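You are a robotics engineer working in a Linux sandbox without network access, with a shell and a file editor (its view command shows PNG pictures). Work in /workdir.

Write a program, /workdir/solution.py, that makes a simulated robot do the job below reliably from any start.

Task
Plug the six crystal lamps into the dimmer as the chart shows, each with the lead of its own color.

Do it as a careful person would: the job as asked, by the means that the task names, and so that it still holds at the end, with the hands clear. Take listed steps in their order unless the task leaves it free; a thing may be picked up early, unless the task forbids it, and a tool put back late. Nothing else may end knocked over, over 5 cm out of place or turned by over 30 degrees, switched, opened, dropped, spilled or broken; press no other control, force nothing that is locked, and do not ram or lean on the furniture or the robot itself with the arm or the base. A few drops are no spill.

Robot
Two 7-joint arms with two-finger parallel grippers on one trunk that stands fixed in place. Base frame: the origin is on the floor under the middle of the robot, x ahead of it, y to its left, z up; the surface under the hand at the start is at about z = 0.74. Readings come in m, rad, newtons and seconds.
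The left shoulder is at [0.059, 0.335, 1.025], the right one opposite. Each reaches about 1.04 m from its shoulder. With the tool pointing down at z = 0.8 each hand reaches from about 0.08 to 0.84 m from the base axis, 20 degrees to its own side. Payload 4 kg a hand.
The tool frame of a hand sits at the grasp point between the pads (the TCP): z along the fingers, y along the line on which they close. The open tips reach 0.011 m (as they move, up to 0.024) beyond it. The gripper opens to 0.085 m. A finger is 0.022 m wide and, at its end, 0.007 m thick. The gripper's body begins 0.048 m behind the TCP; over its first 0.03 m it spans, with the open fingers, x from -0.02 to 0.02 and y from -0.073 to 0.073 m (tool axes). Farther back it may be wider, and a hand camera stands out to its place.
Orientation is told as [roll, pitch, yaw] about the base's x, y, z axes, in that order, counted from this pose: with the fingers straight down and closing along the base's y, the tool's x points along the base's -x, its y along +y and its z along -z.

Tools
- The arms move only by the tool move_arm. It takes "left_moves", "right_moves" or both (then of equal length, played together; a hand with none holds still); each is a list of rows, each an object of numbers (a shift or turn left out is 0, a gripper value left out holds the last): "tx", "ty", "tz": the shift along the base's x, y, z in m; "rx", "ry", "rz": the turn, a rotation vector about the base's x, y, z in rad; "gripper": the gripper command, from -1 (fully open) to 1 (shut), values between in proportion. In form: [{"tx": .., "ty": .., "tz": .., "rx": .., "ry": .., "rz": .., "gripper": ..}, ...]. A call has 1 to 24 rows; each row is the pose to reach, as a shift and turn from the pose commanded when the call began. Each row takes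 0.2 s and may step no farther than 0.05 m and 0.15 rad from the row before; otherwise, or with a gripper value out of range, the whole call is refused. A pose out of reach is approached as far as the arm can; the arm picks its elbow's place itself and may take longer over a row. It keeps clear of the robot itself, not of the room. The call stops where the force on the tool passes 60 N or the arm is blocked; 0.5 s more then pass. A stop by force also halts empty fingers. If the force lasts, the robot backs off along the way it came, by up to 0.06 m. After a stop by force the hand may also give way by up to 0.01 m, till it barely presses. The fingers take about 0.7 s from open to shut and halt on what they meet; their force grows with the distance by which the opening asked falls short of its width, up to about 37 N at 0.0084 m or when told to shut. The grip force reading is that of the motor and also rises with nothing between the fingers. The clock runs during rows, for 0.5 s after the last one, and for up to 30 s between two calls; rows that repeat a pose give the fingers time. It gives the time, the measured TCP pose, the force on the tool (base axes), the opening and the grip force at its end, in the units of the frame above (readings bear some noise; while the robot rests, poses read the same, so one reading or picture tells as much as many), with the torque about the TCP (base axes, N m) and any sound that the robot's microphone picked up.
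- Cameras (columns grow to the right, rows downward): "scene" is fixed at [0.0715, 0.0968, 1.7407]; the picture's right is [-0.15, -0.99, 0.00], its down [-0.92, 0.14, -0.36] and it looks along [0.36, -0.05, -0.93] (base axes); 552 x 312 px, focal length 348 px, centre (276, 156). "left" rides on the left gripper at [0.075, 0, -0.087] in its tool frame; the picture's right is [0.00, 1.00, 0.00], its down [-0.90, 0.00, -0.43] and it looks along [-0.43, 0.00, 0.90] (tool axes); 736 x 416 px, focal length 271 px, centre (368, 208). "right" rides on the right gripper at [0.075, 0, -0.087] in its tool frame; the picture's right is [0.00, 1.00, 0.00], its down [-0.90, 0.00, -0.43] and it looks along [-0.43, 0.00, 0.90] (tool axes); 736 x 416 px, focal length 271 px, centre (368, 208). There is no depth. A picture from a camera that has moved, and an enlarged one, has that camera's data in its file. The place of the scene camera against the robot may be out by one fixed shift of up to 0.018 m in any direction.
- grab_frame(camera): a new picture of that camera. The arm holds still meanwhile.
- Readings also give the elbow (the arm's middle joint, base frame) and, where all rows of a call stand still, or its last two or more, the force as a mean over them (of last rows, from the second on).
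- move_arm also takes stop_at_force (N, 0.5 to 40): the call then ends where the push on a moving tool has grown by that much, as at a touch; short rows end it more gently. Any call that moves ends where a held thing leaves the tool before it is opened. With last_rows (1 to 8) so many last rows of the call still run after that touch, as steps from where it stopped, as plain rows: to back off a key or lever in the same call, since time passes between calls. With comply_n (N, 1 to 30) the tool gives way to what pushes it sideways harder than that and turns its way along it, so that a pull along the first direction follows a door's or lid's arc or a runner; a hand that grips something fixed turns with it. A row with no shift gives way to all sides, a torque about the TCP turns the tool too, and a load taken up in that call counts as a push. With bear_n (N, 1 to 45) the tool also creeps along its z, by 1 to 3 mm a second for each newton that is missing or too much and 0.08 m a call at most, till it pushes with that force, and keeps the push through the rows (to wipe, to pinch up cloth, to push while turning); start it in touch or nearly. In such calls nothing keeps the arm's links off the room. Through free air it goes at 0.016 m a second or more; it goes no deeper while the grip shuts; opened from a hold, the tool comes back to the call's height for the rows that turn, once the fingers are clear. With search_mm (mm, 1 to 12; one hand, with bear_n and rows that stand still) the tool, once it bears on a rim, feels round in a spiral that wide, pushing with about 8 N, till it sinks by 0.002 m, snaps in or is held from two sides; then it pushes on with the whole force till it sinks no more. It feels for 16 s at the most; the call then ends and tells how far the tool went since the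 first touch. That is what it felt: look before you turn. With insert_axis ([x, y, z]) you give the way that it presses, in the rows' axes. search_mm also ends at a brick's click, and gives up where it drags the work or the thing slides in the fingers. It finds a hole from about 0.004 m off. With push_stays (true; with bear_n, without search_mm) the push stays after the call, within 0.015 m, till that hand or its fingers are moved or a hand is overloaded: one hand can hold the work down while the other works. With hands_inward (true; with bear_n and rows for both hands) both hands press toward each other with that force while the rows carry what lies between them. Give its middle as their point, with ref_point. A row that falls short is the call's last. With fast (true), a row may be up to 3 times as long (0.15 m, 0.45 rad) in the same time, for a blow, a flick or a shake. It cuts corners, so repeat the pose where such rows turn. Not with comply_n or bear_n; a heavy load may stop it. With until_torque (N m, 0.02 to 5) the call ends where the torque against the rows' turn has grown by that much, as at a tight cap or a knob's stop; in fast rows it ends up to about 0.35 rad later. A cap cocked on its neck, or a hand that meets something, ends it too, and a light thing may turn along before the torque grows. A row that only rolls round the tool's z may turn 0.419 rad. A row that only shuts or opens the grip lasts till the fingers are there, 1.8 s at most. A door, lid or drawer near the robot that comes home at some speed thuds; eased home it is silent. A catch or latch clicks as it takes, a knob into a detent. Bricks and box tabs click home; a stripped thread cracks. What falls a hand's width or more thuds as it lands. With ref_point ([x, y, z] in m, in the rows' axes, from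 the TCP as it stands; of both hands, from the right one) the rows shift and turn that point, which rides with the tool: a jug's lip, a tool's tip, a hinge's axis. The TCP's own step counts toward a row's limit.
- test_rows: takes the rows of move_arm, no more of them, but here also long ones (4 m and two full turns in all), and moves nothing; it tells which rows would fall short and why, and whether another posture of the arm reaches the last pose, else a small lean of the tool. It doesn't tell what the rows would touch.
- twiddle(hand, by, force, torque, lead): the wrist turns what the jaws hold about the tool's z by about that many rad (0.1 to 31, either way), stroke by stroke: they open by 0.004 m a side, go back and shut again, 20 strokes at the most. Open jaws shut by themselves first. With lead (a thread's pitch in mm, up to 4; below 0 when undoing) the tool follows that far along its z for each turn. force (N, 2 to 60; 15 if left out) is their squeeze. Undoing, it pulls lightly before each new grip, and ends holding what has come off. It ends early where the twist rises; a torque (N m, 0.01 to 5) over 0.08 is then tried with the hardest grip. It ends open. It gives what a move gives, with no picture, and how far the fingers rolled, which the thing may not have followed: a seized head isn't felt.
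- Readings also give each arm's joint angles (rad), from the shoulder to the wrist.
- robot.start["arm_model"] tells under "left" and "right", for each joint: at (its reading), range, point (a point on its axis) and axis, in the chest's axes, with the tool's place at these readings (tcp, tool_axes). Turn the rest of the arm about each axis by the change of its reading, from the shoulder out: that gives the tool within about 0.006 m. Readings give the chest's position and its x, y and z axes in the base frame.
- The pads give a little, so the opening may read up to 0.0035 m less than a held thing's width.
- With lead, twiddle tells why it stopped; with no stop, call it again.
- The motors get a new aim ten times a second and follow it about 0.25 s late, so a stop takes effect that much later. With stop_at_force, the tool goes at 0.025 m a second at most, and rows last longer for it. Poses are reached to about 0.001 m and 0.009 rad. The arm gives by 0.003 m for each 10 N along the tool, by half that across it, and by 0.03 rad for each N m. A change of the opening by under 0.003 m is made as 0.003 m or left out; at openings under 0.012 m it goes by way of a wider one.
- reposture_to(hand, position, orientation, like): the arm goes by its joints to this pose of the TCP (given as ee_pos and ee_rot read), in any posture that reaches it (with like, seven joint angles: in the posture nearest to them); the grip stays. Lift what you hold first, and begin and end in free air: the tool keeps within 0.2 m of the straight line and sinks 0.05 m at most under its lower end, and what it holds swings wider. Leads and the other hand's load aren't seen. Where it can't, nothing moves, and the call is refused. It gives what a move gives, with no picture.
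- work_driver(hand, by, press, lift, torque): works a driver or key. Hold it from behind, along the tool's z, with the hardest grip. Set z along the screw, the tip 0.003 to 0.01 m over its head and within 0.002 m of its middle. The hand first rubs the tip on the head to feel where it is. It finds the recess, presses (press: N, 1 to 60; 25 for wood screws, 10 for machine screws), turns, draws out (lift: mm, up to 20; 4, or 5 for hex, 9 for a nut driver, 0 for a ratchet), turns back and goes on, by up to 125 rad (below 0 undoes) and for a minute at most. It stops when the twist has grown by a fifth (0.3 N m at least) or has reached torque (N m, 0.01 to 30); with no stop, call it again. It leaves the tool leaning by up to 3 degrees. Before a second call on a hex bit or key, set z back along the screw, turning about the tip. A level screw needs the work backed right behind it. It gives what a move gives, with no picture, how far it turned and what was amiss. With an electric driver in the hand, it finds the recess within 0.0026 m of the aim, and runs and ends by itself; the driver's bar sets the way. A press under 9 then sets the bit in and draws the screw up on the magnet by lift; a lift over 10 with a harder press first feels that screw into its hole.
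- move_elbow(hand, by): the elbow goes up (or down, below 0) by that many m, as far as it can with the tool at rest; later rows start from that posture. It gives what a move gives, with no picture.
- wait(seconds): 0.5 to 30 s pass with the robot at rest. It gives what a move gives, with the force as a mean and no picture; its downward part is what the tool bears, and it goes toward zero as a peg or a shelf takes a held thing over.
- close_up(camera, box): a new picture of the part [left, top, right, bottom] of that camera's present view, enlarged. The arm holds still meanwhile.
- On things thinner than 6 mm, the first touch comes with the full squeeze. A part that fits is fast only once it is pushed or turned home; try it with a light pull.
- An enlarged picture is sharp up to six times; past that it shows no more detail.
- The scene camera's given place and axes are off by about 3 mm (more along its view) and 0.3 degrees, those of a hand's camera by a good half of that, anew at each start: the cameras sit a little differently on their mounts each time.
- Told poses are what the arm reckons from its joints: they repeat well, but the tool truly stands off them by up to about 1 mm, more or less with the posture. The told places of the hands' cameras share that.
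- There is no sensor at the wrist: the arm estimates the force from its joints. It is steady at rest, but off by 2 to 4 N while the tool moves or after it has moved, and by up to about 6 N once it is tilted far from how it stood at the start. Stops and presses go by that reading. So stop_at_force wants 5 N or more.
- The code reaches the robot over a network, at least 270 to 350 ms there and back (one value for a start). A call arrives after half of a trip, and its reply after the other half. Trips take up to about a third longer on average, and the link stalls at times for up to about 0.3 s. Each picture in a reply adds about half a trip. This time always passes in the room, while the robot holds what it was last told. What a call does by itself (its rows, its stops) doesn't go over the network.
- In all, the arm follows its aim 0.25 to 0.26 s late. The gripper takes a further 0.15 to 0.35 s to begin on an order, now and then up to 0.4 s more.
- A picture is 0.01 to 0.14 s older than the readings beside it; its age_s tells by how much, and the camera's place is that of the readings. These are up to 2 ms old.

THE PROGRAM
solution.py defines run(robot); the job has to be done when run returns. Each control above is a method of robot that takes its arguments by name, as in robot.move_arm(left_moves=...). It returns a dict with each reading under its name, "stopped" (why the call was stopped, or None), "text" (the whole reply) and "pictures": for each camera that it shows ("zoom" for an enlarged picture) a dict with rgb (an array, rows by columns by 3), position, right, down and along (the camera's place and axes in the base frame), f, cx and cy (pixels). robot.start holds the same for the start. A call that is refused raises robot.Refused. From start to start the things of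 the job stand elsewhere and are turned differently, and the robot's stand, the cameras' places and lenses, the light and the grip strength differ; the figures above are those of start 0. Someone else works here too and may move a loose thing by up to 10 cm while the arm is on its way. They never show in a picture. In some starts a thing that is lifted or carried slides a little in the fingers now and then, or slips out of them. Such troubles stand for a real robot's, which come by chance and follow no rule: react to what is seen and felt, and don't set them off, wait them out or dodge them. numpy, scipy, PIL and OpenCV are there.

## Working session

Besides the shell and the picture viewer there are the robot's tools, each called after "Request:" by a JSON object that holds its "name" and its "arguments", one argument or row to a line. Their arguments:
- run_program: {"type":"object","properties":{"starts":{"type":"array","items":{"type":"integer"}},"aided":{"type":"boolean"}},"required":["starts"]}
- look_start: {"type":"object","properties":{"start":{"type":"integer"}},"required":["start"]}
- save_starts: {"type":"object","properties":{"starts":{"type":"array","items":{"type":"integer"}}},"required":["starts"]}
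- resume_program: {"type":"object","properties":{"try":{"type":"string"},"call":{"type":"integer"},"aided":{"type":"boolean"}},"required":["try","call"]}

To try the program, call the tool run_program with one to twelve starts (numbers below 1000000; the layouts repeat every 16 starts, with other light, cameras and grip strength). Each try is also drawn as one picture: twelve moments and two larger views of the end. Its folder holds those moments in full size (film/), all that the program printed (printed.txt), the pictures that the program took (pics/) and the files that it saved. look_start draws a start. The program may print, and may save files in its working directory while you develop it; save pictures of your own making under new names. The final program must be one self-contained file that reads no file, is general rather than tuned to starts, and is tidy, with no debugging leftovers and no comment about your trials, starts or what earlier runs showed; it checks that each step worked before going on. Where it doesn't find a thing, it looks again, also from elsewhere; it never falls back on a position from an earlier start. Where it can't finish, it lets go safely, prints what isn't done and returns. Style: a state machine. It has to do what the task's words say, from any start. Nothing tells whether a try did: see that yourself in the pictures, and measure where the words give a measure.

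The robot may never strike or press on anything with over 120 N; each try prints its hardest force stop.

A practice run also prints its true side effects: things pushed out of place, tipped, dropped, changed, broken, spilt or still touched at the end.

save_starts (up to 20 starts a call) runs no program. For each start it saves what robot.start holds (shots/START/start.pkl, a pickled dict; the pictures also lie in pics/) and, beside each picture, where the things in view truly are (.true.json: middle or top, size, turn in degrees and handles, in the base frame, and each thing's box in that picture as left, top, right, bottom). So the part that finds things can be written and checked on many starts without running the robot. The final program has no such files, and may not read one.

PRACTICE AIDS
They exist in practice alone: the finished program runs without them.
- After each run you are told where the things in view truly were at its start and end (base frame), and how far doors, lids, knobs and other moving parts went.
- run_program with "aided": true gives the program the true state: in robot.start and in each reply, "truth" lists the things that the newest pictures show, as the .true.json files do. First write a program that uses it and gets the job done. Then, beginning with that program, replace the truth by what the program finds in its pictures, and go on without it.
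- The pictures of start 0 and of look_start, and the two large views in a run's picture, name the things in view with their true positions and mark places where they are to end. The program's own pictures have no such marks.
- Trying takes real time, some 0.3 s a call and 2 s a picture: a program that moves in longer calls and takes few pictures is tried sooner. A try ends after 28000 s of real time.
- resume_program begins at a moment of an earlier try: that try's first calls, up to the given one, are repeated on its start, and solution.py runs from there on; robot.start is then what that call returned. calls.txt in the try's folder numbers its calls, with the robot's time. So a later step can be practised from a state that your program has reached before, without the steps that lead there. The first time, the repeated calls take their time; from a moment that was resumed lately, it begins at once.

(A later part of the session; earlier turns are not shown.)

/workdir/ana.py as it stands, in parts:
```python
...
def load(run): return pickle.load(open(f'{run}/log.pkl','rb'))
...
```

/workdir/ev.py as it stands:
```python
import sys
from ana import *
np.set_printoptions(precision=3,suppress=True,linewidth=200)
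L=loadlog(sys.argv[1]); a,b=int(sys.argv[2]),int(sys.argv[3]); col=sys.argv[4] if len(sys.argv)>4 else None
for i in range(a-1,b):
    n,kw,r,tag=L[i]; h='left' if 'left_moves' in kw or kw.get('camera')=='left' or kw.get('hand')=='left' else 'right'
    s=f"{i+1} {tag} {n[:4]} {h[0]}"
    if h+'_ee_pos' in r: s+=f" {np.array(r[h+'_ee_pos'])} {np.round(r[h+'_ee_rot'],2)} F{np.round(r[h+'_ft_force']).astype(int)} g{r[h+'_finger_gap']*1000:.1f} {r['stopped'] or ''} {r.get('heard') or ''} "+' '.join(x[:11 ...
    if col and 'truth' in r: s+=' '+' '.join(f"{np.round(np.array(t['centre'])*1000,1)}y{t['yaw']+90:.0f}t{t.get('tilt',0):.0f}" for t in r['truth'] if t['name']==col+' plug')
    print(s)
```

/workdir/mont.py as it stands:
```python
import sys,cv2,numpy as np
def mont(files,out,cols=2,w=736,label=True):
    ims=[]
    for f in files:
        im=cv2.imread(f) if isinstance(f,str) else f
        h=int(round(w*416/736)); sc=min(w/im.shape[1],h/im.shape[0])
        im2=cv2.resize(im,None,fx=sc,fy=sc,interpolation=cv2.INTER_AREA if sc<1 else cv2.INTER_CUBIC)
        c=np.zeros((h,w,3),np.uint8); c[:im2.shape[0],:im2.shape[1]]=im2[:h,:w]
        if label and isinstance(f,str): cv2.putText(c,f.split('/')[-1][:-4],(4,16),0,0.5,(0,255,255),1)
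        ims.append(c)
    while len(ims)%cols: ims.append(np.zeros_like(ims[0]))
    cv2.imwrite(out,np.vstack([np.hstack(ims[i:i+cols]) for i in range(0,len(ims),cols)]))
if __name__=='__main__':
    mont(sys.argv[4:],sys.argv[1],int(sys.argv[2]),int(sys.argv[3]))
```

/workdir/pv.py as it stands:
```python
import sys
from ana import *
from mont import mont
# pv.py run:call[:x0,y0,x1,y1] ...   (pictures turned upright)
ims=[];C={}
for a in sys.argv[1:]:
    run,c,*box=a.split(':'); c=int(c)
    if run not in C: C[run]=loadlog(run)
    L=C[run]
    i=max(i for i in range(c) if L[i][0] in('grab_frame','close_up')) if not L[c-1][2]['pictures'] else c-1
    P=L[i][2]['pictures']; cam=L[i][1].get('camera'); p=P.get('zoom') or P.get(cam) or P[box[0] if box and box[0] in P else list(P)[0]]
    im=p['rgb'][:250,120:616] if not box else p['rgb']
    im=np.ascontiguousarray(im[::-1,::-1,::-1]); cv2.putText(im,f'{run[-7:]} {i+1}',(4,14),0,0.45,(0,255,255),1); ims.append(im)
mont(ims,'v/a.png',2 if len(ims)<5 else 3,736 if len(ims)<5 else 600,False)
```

```bash
cd /workdir; python3 tr.py -v 025_start144 | head -90; python3 tr.py -v 025_start112; python3 tr.py 025_start128 025_start133 025_start12[0-3]
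```

```text
== runs/025_start144 calls 1842 t 3232 done 11 F 0.5462 mid -0.009
 find_row:8 measure_row:28 read_plan:6
42 green-l L (-0.060,-0.065) y-0.2 m0.10 ap1 y-0.2 m0.04 g@51 12.7 insert@58 [0.1 0.1 0.4]S
64 pink-l R (-0.084,0.031) y-0.3 m0.07 ap1 y-0.3 m0.07 g@73 12.7 insert@80 [ 0.3 -0.7 -0.7]S
87 pink-p L (-0.064,0.104) y0.4 m0.08 ap1 y0.4 m0.05 g@95 12.7 insert@102 [-4. -0.1 0.8] [ 0.9 -0.3 1. ]S
109 yellow-p L (-0.055,0.319) y0.4 m0.09 ap1 y0.4 m0.06 g@115 13.2 insert@122 [-3.6 -0.3 0.3] [ 1.2 -0.5 0.7]S
130 yellow-l L (-0.100,0.268) y1.2 m0.08 ap1 y1.3 m0.06 g@138 13.2 insert@145 [-4.9 0.  0.3] [1. 0.4 0.7]S
153 green-p R (-0.080,-0.103) y-1.0 m0.09 ap1 y-1.0 m0.04 g@161 12.7 insert@168 [ 0.1 -0.4 -0.7]S
174 white-p R (-0.174,-0.136) y0.3 m0.09 ap1 y0.3 m0.07 g@182 13.2 insert@189 [ 0.1 -0.4 -0.5]S
195 blue-p R (-0.082,-0.272) y0.4 m0.06 ap1 y0.4 m0.05 g@201 12.7 insert@208 [-4.1 -0.5 -1.6] [ 0.4 -0.2 -0.8]S
215 blue-l R (-0.069,-0.296) y-0.9 m0.05 ap1 y-0.9 m0.05 g@223 12.7 insert@230 [-4.6 -1. -0.4] [ 0.6 -0.9 -0. ]S
237 white-l R (-0.126,-0.194) y-0.9 m0.12 ap1 y-0.9 m0.12 TOW@245
252 white-l R (-0.151,-0.185) y-0.8 m0.10 ap1 y-0.8 m0.10 g@260 12.7 insert@267 [-3.3 -0.8 -0.5] [ 0.9 -1. -0.2]S
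274 purple-p L (-0.105,-0.010) y0.0 m0.30 ap2 y-0.7 m0.23 TOW@286
 ERR[look@295: the left arm was stopped] RECOVER@295
297 purple-l L (-0.077,0.016) y-0.6 m0.09 ap1 y-0.7 m0.05 TOW@304
308 purple-l L (-0.076,0.015) y-0.6 m0.09 ap1 y-0.7 m0.07 g@316 13.2 insert@324 [-5.4 0.2 1.2] [-3.5 0.2 1.4] [-9.2 0.6 -0.9] [-7.5 0.4 0.5] [-6.  0.2 1.5] [-3.3 0.4 2. ] [-59.6  0.8 29.7]~ LAY_DOWN@345
349 purple-p L (-0.088,0.002) y-1.1 m0.06 ap1 y-1.2 m0.04 g@357 13.2 insert@365 [-10.2 -0.5  1.5] [-9.8 -0.5 1.1] [-4.3 -0.2 -4. ] [-3.5 -0.4 -3.2] [-10.  -0.1  2.4] [-9.5 -1.1 2.2] [-59.4  0.1 29.6]~ LAY_DOWN@384
388 purple-p L (-0.060,0.087) y0.0 m0.09 ap1 y0.3 m0.07 g@396 12.7 insert@403 [-4.1 -0.2 2. ] [-2.4 -0.2 2.3] [-7.6 -0.1 -1.2] [-6.7 -0.5 -0.4] [-3.9 0.1 2.4] [-2.3 -0.2 2.7] [-59.  0.7 29.5]~ LAY_DOWN@424
428 purple-l L (-0.080,0.298) y0.7 m0.06 ap1 y0.7 m0.06 g@436 13.2 insert@443 [-4.5 0.5 0.9] [-2.6 0.3 1.5] [-8.  0.5 -0.7] [-6.8 0.5 0.6] [-5.7 0.4 1.6] [-2.5 0.4 1.9] [-59.7  0.5 30.3]~ LAY_DOWN@466
470 purple-p L (-0.051,0.054) y-0.7 m0.05 ap2 y-0.4 m0.07 TOW@480
487 purple-l L (-0.079,0.344) y0.6 m0.07 ap1 y0.6 m0.06 g@495 13.2 insert@502 [-4.5 0.6 2. ] [-2.7 0.6 2.1] [-7.7 1. -0.5] [-6.  1.3 1.2] [-5.  0.1 2.4] [-2.7 0.1 2.8] [-59.2  0.6 29.6]~ LAY_DOWN@525
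529 purple-p L (-0.074,0.058) y0.3 m0.09 ap1 y0.1 m0.12 g@537 13.2 insert@544 [-6.4 0.2 1.4] [-5.6 -0.2 1.8] [-10.8  0.  -0.2] [-9.7 -0.2 0.9] [-6.8 -0.3 1.5] [-5.5 0.  2.3] [-59.4  0.2 30.4]~ LAY_DOWN@565
569 purple-l L (-0.081,0.311) y0.8 m0.06 ap1 y0.8 m0.06 g@577 13.2 insert@584 [-4.7 0.3 1.3] [-2.8 0.3 1.7] [-7.3 1. -0. ] [-6.4 0.5 1.1] [-5.  0.7 2.1] [-2.6 0.5 2.5] [-59.8  0.5 29.3]~ LAY_DOWN@607
611 purple-p L (-0.054,0.057) y-0.7 m0.05 ap2 y-0.4 m0.08 TOW@621
628 purple-l L (-0.079,0.343) y0.4 m0.05 ap1 y0.5 m0.06 g@634 12.7 insert@641 [-4.5 0.2 0.9] [-2.7 0.4 1.7] [-7.9 0.1 -0.9] [-6.4 0.3 0.8] [-4.4 0.3 1.6] [-2.2 0.3 2. ] [-59.6  0.9 30. ]~ LAY_DOWN@664
668 purple-p L (-0.076,0.068) y-0.3 m0.09 ap2 y0.1 m0.07 g@678 12.7 insert@685 [-8.5 -0.1 1.9] [-7.4 -0.2 2. ] [-12.6  0.5 -0.2] [-11.5  0.4  0.9] [-9.5 -0.2 2.3] [-7.4 -0.3 2.3] [-59.4  0.5 29.7]~ LAY_DOWN@702
706 purple-l L (-0.077,0.323) y0.7 m0.06 ap1 y0.7 m0.05 g@714 12.7 insert@721 [-4. -0.1 1.1] [-2.3 -0.  1.7] [-7.9 1.1 -0.7] [-6.7 0.8 0.5] [-4.2 0.3 1.4] [-2.7 0.1 1.9] [-59.7  1.6 29.8]~ LAY_DOWN@744
748 purple-p L (-0.060,0.062) y-0.6 m0.09 ap2 y-0.2 m0.07 TOW@758
762 purple-l L (-0.076,0.349) y0.6 m0.05 ap1 y0.6 m0.04 g@770 12.7 insert@777 [-3.5 0.4 1. ] [-1.8 0.2 1.8] [-7.4 0.3 -0.7] [-6.5 0.1 0.2] [-4.  0.2 1.4] [-2. -0.1 1.7] [-60.  1.  29.6]~ LAY_DOWN@800
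804 purple-p L (-0.060,0.061) y-0.6 m0.09 ap2 y-0.2 m0.07 g@814 13.2 ERR[carry@819: the left arm was stopped] RECOVER@819
823 purple-l L (-0.075,0.346) y0.7 m0.05 ap1 y0.7 m0.05 g@831 12.7 insert@838 [-4.6 0.5 1.7] [-2.6 0.3 2. ] [-7.4 0.6 -0.1] [-6.6 0.3 0.9] [-4.6 -0.1 2.1] [-3.3 0.4 2.7] [-59.5 -0.1 29.1]~ LAY_DOWN@861
865 purple-p L (-0.061,0.063) y-0.6 m0.05 ap2 y-0.2 m0.06 TOW@875
879 purple-l L (-0.078,0.350) y0.5 m0.05 ap1 y0.5 m0.05 g@887 13.2 insert@894 [-4.4 0.6 0.9] [-2.9 0.6 1.4] [-8.5 0.5 -0.4] [-7.2 0.8 0.5] [-5.  0.3 1.3] [-2.9 0.1 2.1] [-60.2  0.7 29.1]~ LAY_DOWN@915
919 purple-p L (-0.061,0.062) y-0.6 m0.06 ap2 y-0.2 m0.06 g@929 13.2 ERR[carry@934: the left arm was stopped] RECOVER@934
938 purple-l L (-0.077,0.341) y0.7 m0.08 ap1 y0.7 m0.06 g@946 12.7 insert@953 [-4.7 0.4 1.4] [-2.8 0.4 1.9] [-7.7 0.6 0.2] [-7.  0.3 0.7] [-4.8 0.4 1.6] [-2.9 0.2 2.2] [-59.7  0.9 30.3]~ LAY_DOWN@974
978 purple-p L (-0.068,0.064) y-0.6 m0.07 ap2 y-0.2 m0.06 TOW@990
994 purple-l L (-0.080,0.353) y0.5 m0.08 ap1 y0.5 m0.12 g@1002 12.7 insert@1009 [-3.9 0.1 1.3] [1.5 0.3 1.7]S
1017 purple-p L (-0.067,0.065) y-0.6 m0.07 ap2 y-0.2 m0.05 g@1029 13.2 ERR[carry@1036: the plug is lost or its cord is caught] RECOVER@1036
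1040 purple-p L (-0.088,0.055) y0.5 m0.12 ap2 y0.2 m0.15 TOW@1052
1059 purple-p L (-0.084,0.054) y-0.8 m0.11 ap3 y-0.0 m0.21 TOW@1073
1080 purple-p L (-0.084,0.045) y0.9 m0.15 ap2 y0.6 m0.16 TOW@1090
1097 purple-p L (-0.091,0.048) y1.2 m0.16 ap1 y0.9 m0.11 g@1105 13.2 insert@1112 [-4.3 0.  2.1] [-3.1 -0.1 2. ] [-7.9 0.9 -0.6] [-7.3 0.1 -0.5] [-5.  0.  2.2] [-2.7 -0.2 2.5] [-58.7  0.2 30.2]~ LAY_DOWN@1133
1137 purple-p L (-0.065,0.086) y0.7 m0.14 ap3 y0.3 m0.23 g@1151 13.2 insert@1158 [-0.2 0.7 2.5] [ 2.8 -0.3 4.3]~ [-0.8 1. -1.7] [ 0.2 0. -0.2] [1.7 0. 4.4] [ 2.5 -0.1 5.3] [-59.3  0.7 29.4]~ LAY_DOWN@1182
1186 purple-p L (-0.067,0.083) y0.9 m0.13 ap4 y0.6 m0.31 LOST TOW@1204
1211 purple-p L (-0.050,0.075) y-0.7 m0.10 ap3 y0.2 m0.21 g@1225 13.2 insert@1232 [2.3 0.2 3.7] [ 3.1 -0.2 3.9]~ [-0.1 0.5 -1.1] [ 0.5 0.5 -0.8] [2.5 0.1 3.9] [ 3.2 -0.3 4.1]~ [-59.3  0.5 30. ]~ LAY_DOWN@1257
1261 purple-p L (-0.072,0.104) y-0.1 m0.28 ap4 y0.5 m0.27 LOST TOW@1281
1285 purple-p L (-0.107,0.128) y1.6 m0.34 ap2 y0.7 m0.27 g@1297 13.2 insert@1304 [ 1.7 -0.1 4.1]~ [ 2.1 -0.2 4.3]~ [-0.9 0. -0.2] [0. 0.3 0.9] [ 1.8 -0.1 3.9]~ [2.2 0.2 4.3] [-59.3  1.1 29.7]~ LAY_DOWN@1330
1334 purple-p L (-0.105,0.129) y1.6 m0.34 ap4 y0.3 m0.29 LOST TOW@1354
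1358 purple-p L (-0.084,0.086) y0.5 m0.12 ap1 y0.2 m0.14 g@1366 13.2 insert@1373 [-4.  0.1 1.5] [-2.6 -0.3 1.8] [-7.3 0.4 -1. ] [-6.5 0.6 0.1] [-4.3 0.2 1.6] [-2.3 -0.1 2.1] [-59.  0.8 30.3]~ LAY_DOWN@1394
1398 purple-p L (-0.077,0.090) y0.5 m0.12 ap1 y0.2 m0.16 g@1406 12.7 insert@1413 [-3.9 0.  3.5] [-2.7 -0.4 4.3] [-6.2 -0.7 -0.7] [-5.5 0. -0.6] [-3.8 0.  4. ] [-2.6 -0.3 4.5] [-58.4  0.7 30.5]~ LAY_DOWN@1436
 SEARCH@1444
check@1466 pul:0.17,0 pup:0.88,0 yel:0.13,0 yep:0.17,0 grl:0.11,0 grp:0.16,0 pil:0.17,0 pip:0.12,0 bll:0.08,0 blp:0.16,0 whl:0.1,0 whp:0.1,0
 SEARCH@1484
check@1506 pul:0.17,0 pup:0.88,0 yel:0.15,0 yep:0.12,0 grl:0.12,0 grp:0.1,0 pil:0.19,0 pip:0.13,0 bll:0.1,0 blp:0.21,0 whl:0.15,0 whp:0.15,0
 SEARCH@1524
check@1546 pul:0.17,0 pup:0.88,0 yel:0.14,0 yep:0.15,0 grl:0.13,0 grp:0.14,0 pil:0.18,0 pip:0.12,0 bll:0.08,0 blp:0.17,0 whl:0.12,0 whp:0.12,0
 SEARCH@1564
check@1586 pul:0.18,0 pup:0.88,0 yel:0.16,0 yep:0.15,0 grl:0.11,0 grp:0.14,0 pil:0.18,0 pip:0.12,0 bll:0.07,0 blp:0.16,0 whl:0.11,0 whp:0.11,0
 SEARCH@1604
check@1626 pul:0.14,0 pup:0.88,0 yel:0.13,0 yep:0.15,0 grl:0.15,0 grp:0.14,0 pil:0.17,0 pip:0.13,0 bll:0.08,0 blp:0.2,0 whl:0.13,0 whp:0.12,0
 SEARCH@1644
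check@1666 pul:0.17,0 pup:0.88,0 yel:0.16,0 yep:0.13,0 grl:0.12,0 grp:0.11,0 pil:0.18,0 pip:0.13,0 bll:0.08,0 blp:0.19,0 whl:0.12,0 whp:0.13,0
 SEARCH@1684
check@1706 pul:0.18,0 pup:0.88,0 yel:0.16,0 yep:0.15,0 grl:0.13,0 grp:0.12,0 pil:0.19,0 pip:0.13,0 bll:0.07,0 blp:0.19,0 whl:0.15,0 whp:0.11,0
 SEARCH@1724
check@1746 pul:0.18,0 pup:0.88,0 yel:0.17,0 yep:0.14,0 grl:0.14,0 grp:0.12,0 pil:0.17,0 pip:0.12,0 bll:0.08,0 blp:0.17,0 whl:0.12,0 whp:0.12,0
 SEARCH@1764
check@1786 pul:0.17,0 pup:0.88,0 yel:0.16,0 yep:0.16,0 grl:0.14,0 grp:0.14,0 pil:0.18,0 pip:0.12,0 bll:0.08,0 blp:0.18,0 whl:0.12,0 whp:0.11,0
 SEARCH@1804
check@1826 pul:0.18,0 pup:0.88,0 yel:0.15,0 yep:0.15,0 grl:0.12,0 grp:0.13,0 pil:0.21,0 pip:0.13,0 bll:0.09,0 blp:0.2,0 whl:0.15,0 whp:0.11,0
== runs/025_start112 calls 495 t 949 done 12 F 0.5468 mid -0.009
 find_row:8 measure_row:28 read_plan:6
42 green-l L (-0.059,-0.067) y-0.2 m0.10 ap1 y-0.2 m0.07 g@51 12.8 insert@58 [-4.7 0.3 0.3] [ 0.2 -0.1 1. ]S
65 pink-l R (-0.085,0.032) y-0.3 m0.07 ap1 y-0.3 m0.10 g@74 12.8 insert@81 [-0.6 -0.6 0.4]S
87 yellow-l L (-0.078,0.383) y0.4 m0.08 ap1 y0.4 m0.07 g@95 13.2 insert@102 [0.2 0.2 0.1]S
108 purple-p L (-0.147,0.012) y0.4 m0.31 ap3 y-0.7 m0.11 TOW@122
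129 pink-p L (-0.069,0.106) y0.5 m0.08 ap1 y0.5 m0.06 g@137 12.8 insert@144 [-4.4 0.3 0.2] [ 0.6 -0.3 0.5]S
151 purple-l L (-0.109,0.014) y-0.0 m0.29 ap2 y-0.7 m0.29 TOW@163
167 green-p R (-0.104,-0.067) y-1.2 m0.11 ap1 y-1.2 m0.06 g@175 12.8 insert@182 [-5.9 -0.3 0.6] [-0.5 -0.3 1.3]S
189 white-p R (-0.173,-0.137) y0.3 m0.08 ap1 y0.3 m0.09 g@197 12.8 insert@204 [-0. -0.8 0.4]S
210 blue-p R (-0.081,-0.274) y0.4 m0.06 ap1 y0.4 m0.04 g@216 12.8 insert@223 [-0.1 -0.4 0. ]S
229 blue-l R (-0.068,-0.295) y-0.9 m0.04 ap1 y-0.9 m0.05 g@237 12.8 insert@244 [-1.1 -0.3 -0. ]S
250 yellow-p L (-0.053,0.318) y0.7 m0.08 ap1 y0.7 m0.05 g@258 13.2 insert@265 [-5. -0.2 -1.4] [-1.6 -0.4 -0.5] [-1.2 -0.2 -0.2] seat@275 [-1.3 -0.8 1.4] [ 0.8 -1.4 1.2]S
284 white-l R (-0.125,-0.196) y-0.9 m0.14 ap1 y-0.9 m0.11 TOW@292
299 white-l R (-0.150,-0.186) y-0.8 m0.10 ap1 y-0.8 m0.11 g@307 12.8 insert@314 [-5.3 -0.3 0.1] [-0.2 -0.2 0.6]S
321 purple-p L (-0.110,0.009) y-0.2 m0.23 ap2 y-0.4 m0.31 g@331 STOP TOW@335
342 purple-l L (-0.188,0.015) y0.2 m0.07 ap1 y0.2 m0.06 g@350 12.8 insert@358 [0.3 0.6 0.3]S
364 purple-p L (-0.095,0.012) y-1.4 m0.07 ap1 y-1.4 m0.06 g@372 13.2 insert@379 [-3.9 -0.2 0.2] [-0.2 0.  0.1]S
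check@386 pul:0.09,0 pup:0.09,0 yel:0.17,0 yep:0.09,0 grl:0.23,0 grp:0.12,0 pil:0.2,0 pip:0.18,0 bll:0.08,0 blp:0.08,0 whl:0.12,0 whp:0.14,0 firm: 0.3 0.4 -9.5 0.9! 0.7 0.6 0.3 0.2 0.3 0.7 0.4 0.7 0.5
== runs/025_start128 calls 536 t 1029 done 12 F 0.5468 mid -0.011
152 purple-l L (-0.135,-0.004) y-3.1 m0.34 ap2 y2.3 m0.32 TOW@164
186 purple-l L (-0.135,-0.004) y-3.1 m0.34 ap2 y2.3 m0.32 TOW@198
198 purple-p L (-0.122,-0.006) y-0.1 m0.36 ap2 y2.3 m0.33 TOW@210
210 purple-l L (-0.135,-0.004) y-3.1 m0.35 ap2 y2.3 m0.32 TOW@222
305 purple-p L (-0.107,-0.010) y-0.0 m0.20 ap2 y-0.7 m0.23 TOW@317
324 purple-l L (-0.093,0.041) y-0.4 m0.09 ap2 y-0.5 m0.12 g@335 12.8 insert@342 [-2.8 -0.8 2.4] [-2.5 -1.1 2.2] [-2.4 0.1 -0. ] [-2.1 -0.4 -0.2] [-2.2 -0.8 3.4] [-1.5 -0.6 3.3] [-59.3  0.1 30.2]~ LAY_DOWN@365
369 purple-p L (-0.094,0.015) y-1.3 m0.15 ap1 y-1.4 m0.16 TOW@377
check@428  firm: 0.9 0.9 0.3 0.3 0.2 0.7 0.8 0.3 1.0 0.7 1.0 1.0
== runs/025_start133 calls 461 t 865 done 12 F 0.5469 mid -0.008
259 white-l R (-0.069,-0.192) y0.1 m0.06 ap1 y0.1 m0.06 g@267 12.8 ERR[carry@274: the right arm was stopped] RECOVER@274
278 pink-p L (-0.104,0.124) y1.1 m0.10 ap1 y1.1 m0.07 TOW@286
315 pink-p L (-0.114,0.056) y1.0 m0.13 ap1 y1.0 m0.11 TOW@323
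check@352  firm: 0.2 0.5 0.0 -0.3 0.6 0.2 0.2 0.1 0.1 0.3 0.6 -9.3 1.2!
== runs/025_start120 calls 425 t 812 done 12 F 0.5468 mid -0.010
190 purple-l L (-0.135,0.139) y0.6 m0.24 ap1 y0.6 m0.17 TOW@198
check@316  firm: 0.6 -9.5 0.9! 0.4 0.6 0.5 0.4 0.3 0.2 0.4 0.4 0.4 0.7
== runs/025_start121 calls 423 t 803 done 12 F 0.5471 mid -0.012
195 purple-l L (-0.134,0.160) y1.2 m0.13 ap1 y1.2 m0.11 TOW@203
check@315  firm: 0.6 0.8 0.3 0.3 0.4 0.5 -0.1 0.0 0.0 -0.1 -0.3 -0.4
== runs/025_start122 calls 458 t 844 done 12 F 0.4978 mid -0.011
218 pink-p L (-0.074,0.112) y0.8 m0.08 ap1 y0.8 m0.10 TOW@226
230 pink-p L (-0.074,0.113) y0.8 m0.07 ap1 y0.8 m0.11 g@238 13.0 ERR[carry@246: the plug is lost or its cord is caught] RECOVER@246
314 purple-p L (-0.022,0.157) y-0.6 m0.08 ap1 y-0.6 m0.14 TOW@322
check@350  firm: -0.6 -0.3 -1.4 -0.4 -0.3 -0.3 -0.5 -0.5 -0.4 -0.7 -0.6 -0.5
== runs/025_start123 calls 440 t 808 done 12 F 0.5460 mid -0.010
173 white-p R (-0.093,-0.026) y-0.1 m0.11 ap1 y-0.1 m0.07 TOW@181
295 yellow-p L (-0.127,0.212) y0.1 m0.08 ap1 y0.1 m0.07 TOW@303
check@332  firm: 1.2 1.5 1.3 1.5 1.2 1.5 1.2 1.1 1.0 1.1 1.5 1.5
```

View /workdir/runs/025_start144/film.png

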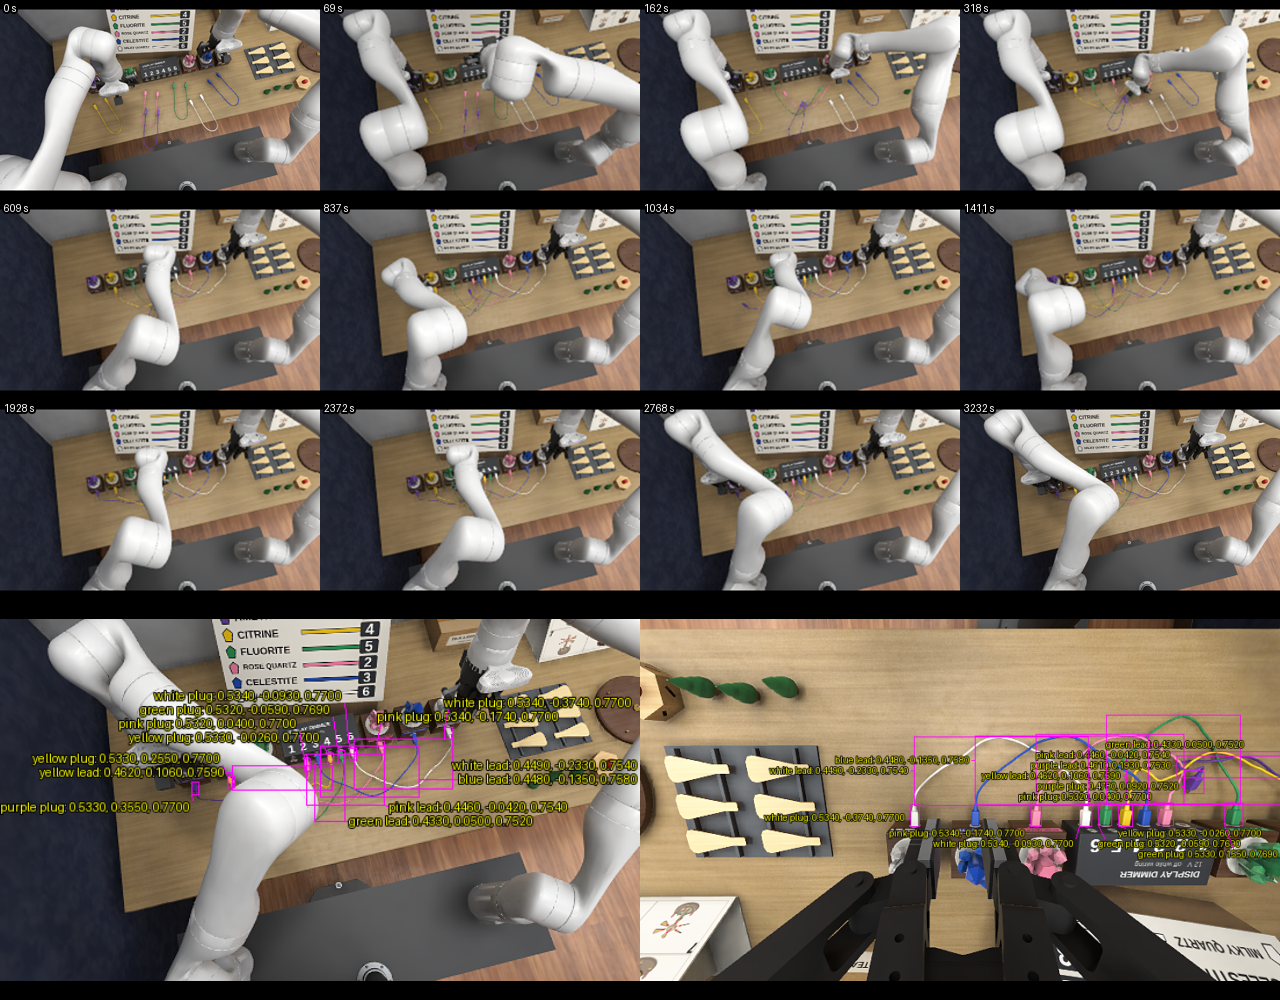

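```bash
cd /workdir && python3 ev.py 025_start144 283 298 purple; echo; python3 ev.py 025_start144 436 470 purple
```

```text
283 approach move l [ 0.448 -0.018  0.9  ] [ 0.   -0.1  -0.49] F[ 1  3 -1] g22.8    [447. -12. 748.]y-38t83 [432. -20. 747.]y-23t90
284 approach move l [ 0.448 -0.018  0.9  ] [ 0.   -0.1  -0.96] F[-1  0  1] g22.8    [447. -12. 748.]y-38t83 [432. -20. 747.]y-23t90
285 approach move l [ 0.449 -0.017  0.84 ] [ 0.   -0.1  -0.97] F[0 0 1] g22.8    [447. -12. 748.]y-38t83 [432. -20. 747.]y-23t90
286 approach grab l [447. -12. 748.]y-38t83 [432. -20. 747.]y-23t90
287 tow move l [0.412 0.017 0.786] [ 0.   -0.1  -0.74] F[-1  0  2] g22.8    [447. -12. 748.]y-38t83 [432. -20. 747.]y-23t90
288 tow move l [0.411 0.016 0.765] [ 0.   -0.1  -0.74] F[0 0 2] g22.8    [447. -12. 748.]y-38t83 [432. -20. 747.]y-23t90
289 tow move l [0.411 0.016 0.765] [ 0.   -0.1  -0.74] F[-2  0  1] g2.4    [447. -12. 748.]y-37t83 [432. -20. 747.]y-24t90
290 tow move l [0.412 0.016 0.768] [ 0.   -0.1  -0.74] F[2 0 0] g2.4    [446. -12. 749.]y-38t79 [432. -21. 746.]y-25t90
291 tow move l [0.373 0.052 0.769] [ 0.   -0.11 -0.73] F[ 4 -3  0] g2.4    [409.  24. 759.]y-34t95 [435.  -5. 746.]y-20t90
292 tow move l [0.376 0.053 0.77 ] [ 0.01 -0.12 -0.73] F[5 1 0] g23.5    [417.  14. 757.]y-41t87 [436.  -6. 746.]y-19t90
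293 tow move l [0.375 0.054 0.804] [ 0.   -0.11 -0.73] F[ 7 -2 -1] g24.0    [421.  14. 771.]y-41t65 [436.  -6. 746.]y-19t90
294 look move l [0.385 0.055 0.874] [ 0.02 -0.12 -0.73] F[ 24   0 -18] g22.3    [464.  24. 783.]y-34t77 [436.  -6. 746.]y-15t90
295 look move l [0.446 0.113 0.93 ] [ 0.01 -0.16 -0.47] F[0 0 1] g27.1 stopped in row 4 (left hand): the force on the tool passed its limit at 108 N (the readings are from after the stop); the commanded pose is now the measured one   [471.  18. 749.]y-38t79 [437.  -7. 746.]y-17t90
296 recover move l [0.446 0.113 0.93 ] [ 0.   -0.16 -0.47] F[ 1 -1  0] g23.3    [471.  18. 749.]y-38t79 [437.  -7. 746.]y-17t90
297 recover move l [0.446 0.113 0.965] [ 0.   -0.16 -0.47] F[1 1 1] g23.3    [471.  18. 749.]y-38t79 [437.  -7. 746.]y-17t90
298 look move l [0.467 0.3   1.04 ] [-0.   0.2  0. ] F[-3  0  2] g23.3    [471.  18. 749.]y-38t79 [437.  -7. 746.]y-17t90

436 approach grab l [466. 299. 748.]y40t84 [485.  71. 751.]y10t69
437 grasp move l [0.461 0.295 0.789] [ 0.   -0.1   0.69] F[-1  1  1] g22.8    [466. 299. 748.]y40t84 [485.  71. 751.]y10t69
438 grasp move l [0.461 0.295 0.769] [ 0.   -0.1   0.69] F[1 2 1] g22.8    [466. 299. 748.]y40t84 [485.  71. 751.]y10t69
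439 grasp move l [0.461 0.295 0.77 ] [ 0.   -0.1   0.68] F[0 2 2] g13.2    [466. 299. 748.]y39t84 [485.  71. 751.]y10t69
440 grasp move l [0.461 0.294 0.799] [-0.   -0.1   0.68] F[-1  2  0] g13.2    [466. 298. 777.]y39t84 [485.  71. 751.]y10t69
441 carry move l [0.46  0.294 0.834] [-0.   -0.1   0.68] F[-2  1  1] g13.2    [465. 299. 812.]y39t84 [487.  68. 751.]y8t69
442 carry move l [0.46  0.356 0.834] [ 0.  -0.1  0. ] F[ 0 -2  1] g12.7    [467. 356. 812.]y0t84 [496.  50. 752.]y-24t65
443 carry move l [0.504 0.355 0.812] [ 0.  -0.1 -0. ] F[1 0 1] g12.7    [510. 355. 791.]y0t83 [496.  49. 752.]y-25t65
444 insert move l [0.509 0.356 0.794] [ 0.  -0.1 -0. ] F[-1  1  2] g12.7    [515. 356. 772.]y0t83 [496.  49. 752.]y-25t65
445 insert move l [0.513 0.356 0.795] [-0.  -0.1  0. ] F[1 1 2] g12.7    [519. 356. 773.]y0t83 [497.  49. 751.]y-25t66
446 insert move l [0.513 0.356 0.794] [ 0.   -0.11 -0.  ] F[1 1 2] g12.7    [520. 356. 773.]y0t84 [497.  49. 751.]y-26t66
447 insert move l [0.522 0.355 0.794] [-0.   -0.09 -0.  ] F[-2  0  1] g12.7 stopped in row 10 (left hand): the force on the tool changed by as much as was asked; the commanded pose now lies on the row's line, as far along as the tool got   [529. 355. 772.]y0t83 [497.  49. 751.]y-26t66
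448 insert move l [0.524 0.355 0.795] [ 0.   -0.06  0.  ] F[ 0  0 -1] g12.7 stopped in row 11 (left hand): the force on the tool changed by as much as was asked; the commanded pose now lies on the row's line, as far along as the tool got   [530. 355. 773.]y0t81 [497.  49. 751.]y-26t66
449 insert move l [0.524 0.356 0.794] [-0.01 -0.07 -0.  ] F[ 3 -5 -2] g12.7    [530. 355. 773.]y0t82 [497.  49. 751.]y-26t66
450 insert move l [0.524 0.356 0.794] [-0.01 -0.07 -0.01] F[ 5 -6 -2] g12.7    [530. 355. 773.]y0t82 [497.  49. 751.]y-26t66
451 insert move l [0.506 0.36  0.792] [ 0.01 -0.1   0.01] F[ 1 -1  1] g13.2    [513. 360. 770.]y0t83 [497.  49. 751.]y-26t66
452 insert move l [0.512 0.356 0.792] [-0.  -0.1  0. ] F[-2  0  1] g13.2    [519. 356. 771.]y0t84 [497.  49. 751.]y-26t66
453 insert move l [0.514 0.355 0.792] [ 0.   -0.09  0.  ] F[-1 -1  1] g13.2    [520. 355. 770.]y0t83 [497.  49. 751.]y-26t66
454 insert move l [0.519 0.355 0.792] [ 0.   -0.09  0.  ] F[-2  0  4] g12.7 stopped in row 8 (left hand): the force on the tool changed by as much as was asked; the commanded pose now lies on the row's line, as far along as the tool got   [525. 355. 770.]y0t83 [497.  49. 751.]y-26t66
455 insert move l [0.52  0.355 0.794] [-0.   -0.06  0.  ] F[-3  1  3] g12.7 stopped in row 10 (left hand): the force on the tool changed by as much as was asked; the commanded pose now lies on the row's line, as far along as the tool got   [526. 355. 772.]y0t81 [497.  49. 751.]y-26t66
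456 insert move l [0.519 0.361 0.792] [-0.   -0.06  0.  ] F[1 0 0] g12.7    [524. 361. 770.]y0t81 [497.  49. 751.]y-28t66
457 insert move l [0.519 0.355 0.795] [ 0.   -0.06  0.  ] F[-1  1  2] g12.7    [524. 355. 773.]y0t81 [497.  48. 751.]y-27t66
458 insert move l [0.509 0.356 0.797] [ 0.  -0.1  0. ] F[ 0 -1  1] g12.7    [515. 356. 775.]y0t83 [497.  48. 751.]y-27t66
459 insert move l [0.512 0.355 0.796] [-0.01 -0.1   0.  ] F[-4  1  0] g12.7    [518. 355. 774.]y0t84 [497.  48. 751.]y-27t67
460 insert move l [0.513 0.356 0.796] [ 0.   -0.1  -0.01] F[0 0 2] g12.7    [520. 356. 774.]y0t83 [497.  48. 751.]y-27t67
461 insert move l [0.521 0.355 0.795] [ 0.   -0.09 -0.  ] F[-2  1 -2] g12.7 stopped in row 10 (left hand): the force on the tool changed by as much as was asked; the commanded pose now lies on the row's line, as far along as the tool got   [527. 355. 773.]y0t83 [497.  48. 751.]y-27t66
462 insert move l [0.524 0.355 0.795] [ 0.   -0.06 -0.  ] F[-2  0 -1] g12.7 stopped in row 11 (left hand): the force on the tool changed by as much as was asked; the commanded pose now lies on the row's line, as far along as the tool got   [530. 355. 773.]y0t81 [497.  48. 751.]y-27t66
463 insert move l [0.524 0.356 0.795] [-0.   -0.06 -0.01] F[ 1 -5 -1] g12.7    [530. 356. 773.]y-1t81 [497.  48. 751.]y-27t66
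464 insert move l [0.524 0.356 0.795] [-0.   -0.06 -0.01] F[ 3 -6 -2] g12.7    [530. 356. 773.]y-1t81 [497.  48. 751.]y-27t66
465 insert move l [0.494 0.36  0.793] [ 0.01 -0.1   0.01] F[-1  2  1] g13.2    [501. 360. 771.]y0t83 [497.  48. 751.]y-27t66
466 insert move l [0.467 0.355 0.823] [ 0.  -0.1 -0. ] F[-1  0  0] g13.2    [474. 355. 802.]y0t83 [497.  48. 751.]y-27t67
467 lay_down move l [0.459 0.356 0.815] [ 0.  -0.1  0. ] F[1 0 1] g13.2    [465. 356. 793.]y0t83 [497.  48. 751.]y-27t67
468 lay_down move l [0.46  0.356 0.77 ] [ 0.   -0.11 -0.  ] F[-1  1  4] g12.7    [467. 355. 748.]y0t84 [497.  48. 751.]y-26t67
469 lay_down move l [0.46  0.355 0.77 ] [ 0.   -0.11 -0.  ] F[-1  1  2] g23.3    [466. 355. 748.]y21t90 [496.  48. 751.]y-24t70
470 lay_down move l [0.46  0.355 0.804] [ 0.   -0.11 -0.  ] F[-2  0  1] g22.8    [470. 351. 749.]y41t78 [496.  49. 750.]y-24t71
```

```bash
cd /workdir && python3 pv.py 025_start144:286 025_start144:299 025_start144:304 025_start144:316; grep -n "" runs/025_start144/calls.txt | sed -n 290,298p | cut -c1-400
```

```text
290:290 569.2 s move_arm
291:291 572.3 s move_arm
292:292 574.7 s move_arm
293:293 576.2 s move_arm
294:294 577.5 s move_arm
295:295 579.2 s move_arm
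296:296 580.7 s move_arm
297:297 582.2 s move_arm
298:298 584.0 s move_arm
```

View /workdir/v/a.png

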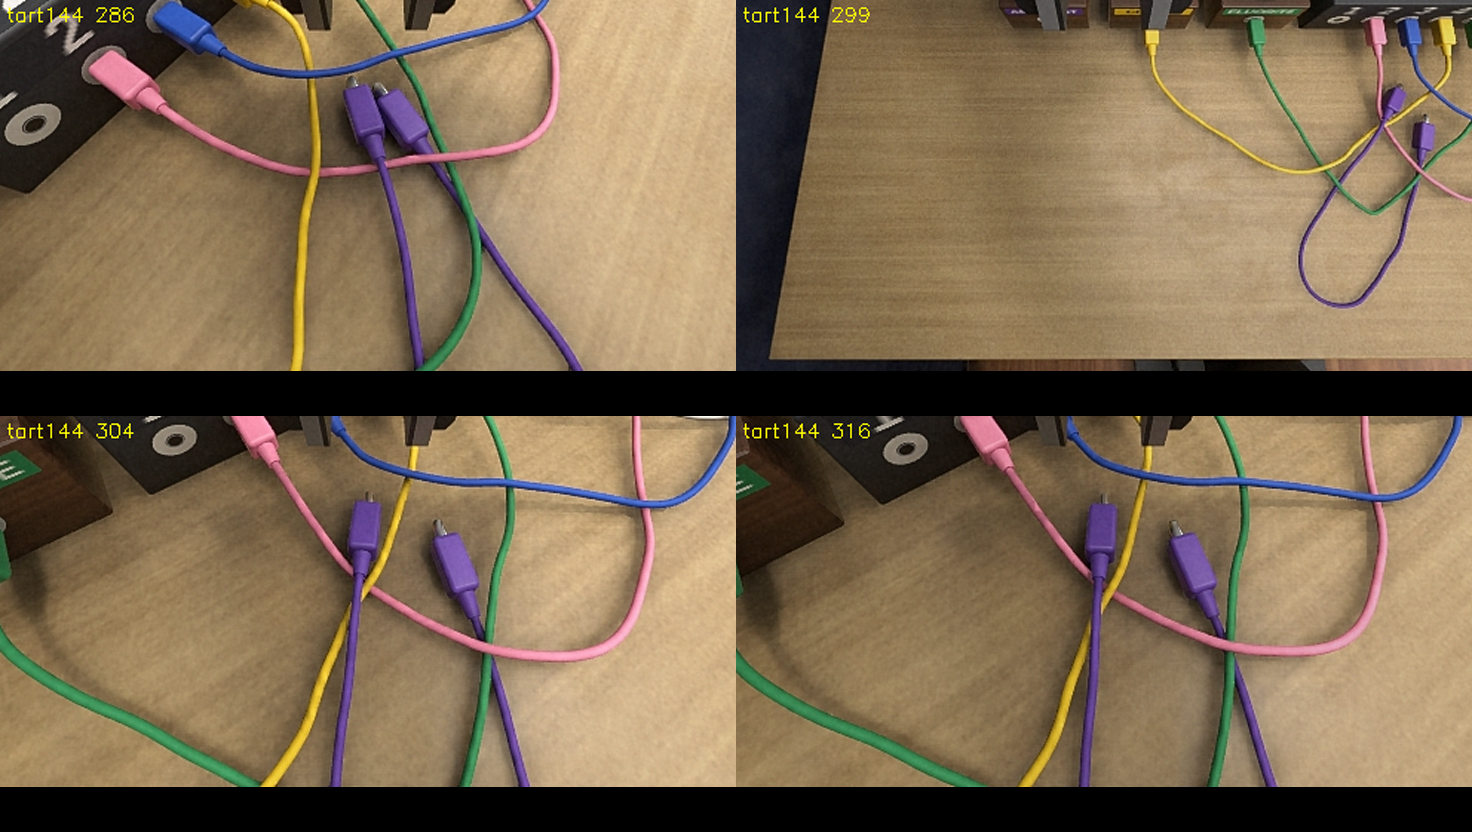

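```bash
cd /workdir && cat > t_wig.py <<'E'
import sys,glob,pickle,numpy as np
np.set_printoptions(precision=1,suppress=True,linewidth=200)
for a in sys.argv[1:]:
  for run in sorted(glob.glob(f'runs/{a}*')):
    L=pickle.load(open(f'{run}/log.pkl','rb')); T=pickle.load(open(f'{run}/trace.pkl','rb')); n=0
    for t in T:
      if t['state']!='insert': continue
      h=t['hand']
      for i in range(t['n0'],t['n1']):
        kw=L[i][1]; r=L[i][2]
        if kw.get('stop_at_force')==8 and len(kw.get(h+'_moves',[]))==4:
            n+=1
            if n>14: continue
            d=(np.array(r[h+'_ee_pos'])-L[i-1][2][h+'_ee_pos'])*1000; s=t['sockets'][t['end']]
            tr=[u for u in L[i-1][2].get('truth',[]) if u['name']==t['end'][0]+' plug' and np.linalg.norm(np.array(u['centre'])-s)<0.04]
            print(run[5:],i+1,t['end'],'d',d,'F',np.array(r[h+'_ft_force']),'stop' if r['stopped'] else '    ',[( (np.array(u['centre'])-s+[0.013,0,0])*1000,u.get('tilt')) for u in tr])
E
python3 t_wig.py 019_ 020_ 024_ 025_
```

```text
019_start12 333 ('blue', 'lamp') d [-0.1  0.5  0. ] F [-1.1 -5.7  0.2]      [(array([-3.3, -0.2,  2. ]), 85)]
019_start14 192 ('purple', 'port') d [-0.2  0.5 -0.1] F [-3.  -1.   0.3] stop [(array([-3.1, -0.3,  4. ]), 78)]
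020_start100 123 ('green', 'port') d [-0.1  0.4  0. ] F [ 0.  -7.5 -0.3]      [(array([-4.9,  0. ,  2. ]), 85)]
020_start110 192 ('purple', 'port') d [-0.3  0.6 -0.4] F [ 1.6 -4.4 -2.8]      [(array([-4.6,  0.4,  4. ]), 79)]
020_start110 204 ('purple', 'port') d [-0.1  0.5 -0.1] F [ 2.7 -5.3 -2.9]      [(array([-4.6,  0.4,  4. ]), 77)]
025_start112 271 ('yellow', 'port') d [-0.1  0.4 -0.1] F [ 3.7 -0.5 -1.7] stop [(array([-1.9, -0. , -1. ]), 94)]
025_start128 348 ('purple', 'lamp') d [-1.3  5.2 -0.2] F [-1.1 -1.1 -1.9]      [(array([-8.9, -1.2, 17. ]), 102)]
025_start128 355 ('purple', 'lamp') d [-1.4  5.8 -0.5] F [-0.5 -2.8 -1.5]      [(array([-8.9, -0.2, 14. ]), 103)]
025_start128 362 ('purple', 'lamp') d [-1.1  4.9  0.1] F [ 1.   0.4 -2.1]      [(array([-8.9, -0.2, 18. ]), 105)]
025_start144 330 ('purple', 'lamp') d [-0.1  0.4  0. ] F [ 0.9 -5.3  0.1]      [(array([-3.3, -0. ,  2. ]), 83)]
025_start144 342 ('purple', 'lamp') d [-0.1  0.4 -0.1] F [ 1.7 -6.7 -0.1]      [(array([-3.3, -0. ,  3. ]), 82)]
025_start144 376 ('purple', 'port') d [-0.2  0.5 -0.1] F [ 1.7 -5.2  0.3]      [(array([-3.2,  0.1, -2. ]), 95)]
025_start144 409 ('purple', 'port') d [-0.2  0.4 -0.1] F [ 3.2 -5.2  0.8]      [(array([-3.2,  0.1,  5. ]), 76)]
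025_start144 421 ('purple', 'port') d [-0.1  0.4 -0.1] F [ 0.3 -6.5 -1.1]      [(array([-3.2,  0.1,  5. ]), 74)]
025_start144 449 ('purple', 'lamp') d [-0.1  0.4 -0.1] F [ 3.3 -5.2 -1.5]      [(array([-3.3, -0. ,  3. ]), 81)]
025_start144 456 ('purple', 'lamp') d [-1.3  5.3 -1.5] F [0.7 0.2 0.4]      [(array([-7.3, -0. ,  2. ]), 81)]
025_start144 463 ('purple', 'lamp') d [-0.1  0.4 -0.1] F [ 1.4 -5.2 -1.3]      [(array([-3.3, -0. ,  3. ]), 81)]
025_start144 508 ('purple', 'lamp') d [-0.1  0.4  0. ] F [ 1.8 -5.9 -0.4]      [(array([-3.3, -0. ,  4. ]), 77)]
025_start144 515 ('purple', 'lamp') d [-1.6  5.5 -0.6] F [ 0.2 -0.5  0.5]      [(array([-7.3,  1. ,  3. ]), 77)]
025_start144 522 ('purple', 'lamp') d [-0.1  0.4  0. ] F [ 0.9 -5.2  0.2]      [(array([-4.3, -0. ,  5. ]), 76)]
025_start144 550 ('purple', 'port') d [-0.2  0.4 -0.1] F [ 2.1 -5.2 -2.2]      [(array([-3.2,  0.1,  3. ]), 81)]
025_start144 562 ('purple', 'port') d [-0.2  0.4 -0.1] F [ 2.4 -5.2 -1.7]      [(array([-3.2,  0.1,  3. ]), 80)]
025_start144 590 ('purple', 'lamp') d [-0.1  0.4 -0.1] F [ 0.3 -5.4 -0.6]      [(array([-3.3, -0. ,  4. ]), 78)]
```

```bash
cd /workdir && cat > t_force.py <<'E'
import sys,glob,pickle,numpy as np
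np.set_printoptions(precision=0,suppress=True,linewidth=200)
# forces at the end of empty-handed calls
from collections import defaultdict
S=defaultdict(list)
for a in sys.argv[1:]:
  for run in sorted(glob.glob(f'runs/{a}*')):
    L=pickle.load(open(f'{run}/log.pkl','rb'))
    for i,(n,kw,r,tag) in enumerate(L):
        if n!='move_arm': continue
        h='left' if 'left_moves' in kw else 'right'; F=np.array(r[h+'_ft_force']); m=np.linalg.norm(F)
        if r[h+'_finger_gap']>0.018:
            S[tag].append(m)
            if m>7: print(run[5:],i+1,tag,F,'z %.3f'%r[h+'_ee_pos'][2],kw.get('stop_at_force'),bool(r['stopped']))
for k,v in S.items(): print(k,len(v),np.percentile(v,[50,90,99,100]).round(1).tolist())
E
python3 t_force.py 019_ 020_ 024_ 025_
```

```text
019_start10 261 tow [-0. -2.  8.] z 0.767 8 False
019_start10 334 tow [1. 1. 9.] z 0.768 8 False
019_start10 335 tow [1. 0. 8.] z 0.768 None False
019_start10 374 look [ 13.   1. -12.] z 0.877 None False
024_start102 249 look [ 22.   3. -15.] z 0.874 None False
025_start112 165 tow [-0.  3.  7.] z 0.768 8 False
025_start112 166 tow [-0.  3.  6.] z 0.768 None False
025_start128 324 tow [ 9. -4. -3.] z 0.804 None False
025_start128 325 look [ 31.  -6. -22.] z 0.875 None False
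025_start133 293 tow [ 7.  8. -2.] z 0.804 None False
025_start144 293 tow [ 7. -2. -1.] z 0.804 None False
025_start144 294 look [ 24.   0. -18.] z 0.874 None False
025_start144 306 tow [-0.  1.  7.] z 0.768 8 False
025_start144 307 tow [-0.  2.  8.] z 0.768 None False
025_start144 877 tow [-1.  0.  7.] z 0.768 8 False
025_start144 878 tow [-1.  1.  7.] z 0.768 None False
find_row 174 [1.9, 2.9, 4.4, 4.6]
measure_row 626 [2.0, 3.1, 4.3, 5.0]
read_plan 126 [2.0, 3.4, 4.4, 4.5]
look 1406 [1.7, 2.9, 4.1, 38.4]
approach 2204 [1.7, 2.7, 3.8, 4.5]
grasp 1068 [1.8, 2.8, 4.0, 5.5]
insert 920 [1.8, 2.9, 3.8, 4.2]
tow 416 [1.9, 3.7, 8.1, 10.4]
check 656 [1.9, 3.0, 4.3, 4.6]
firm 1882 [1.8, 3.0, 4.1, 4.8]
finish 73 [1.6, 3.0, 3.8, 4.1]
recover 68 [1.9, 3.4, 4.1, 4.2]
seat 8 [1.8, 2.8, 3.2, 3.2]
lay_down 44 [1.8, 2.6, 3.5, 3.7]
search 348 [1.9, 2.9, 3.6, 4.6]
```

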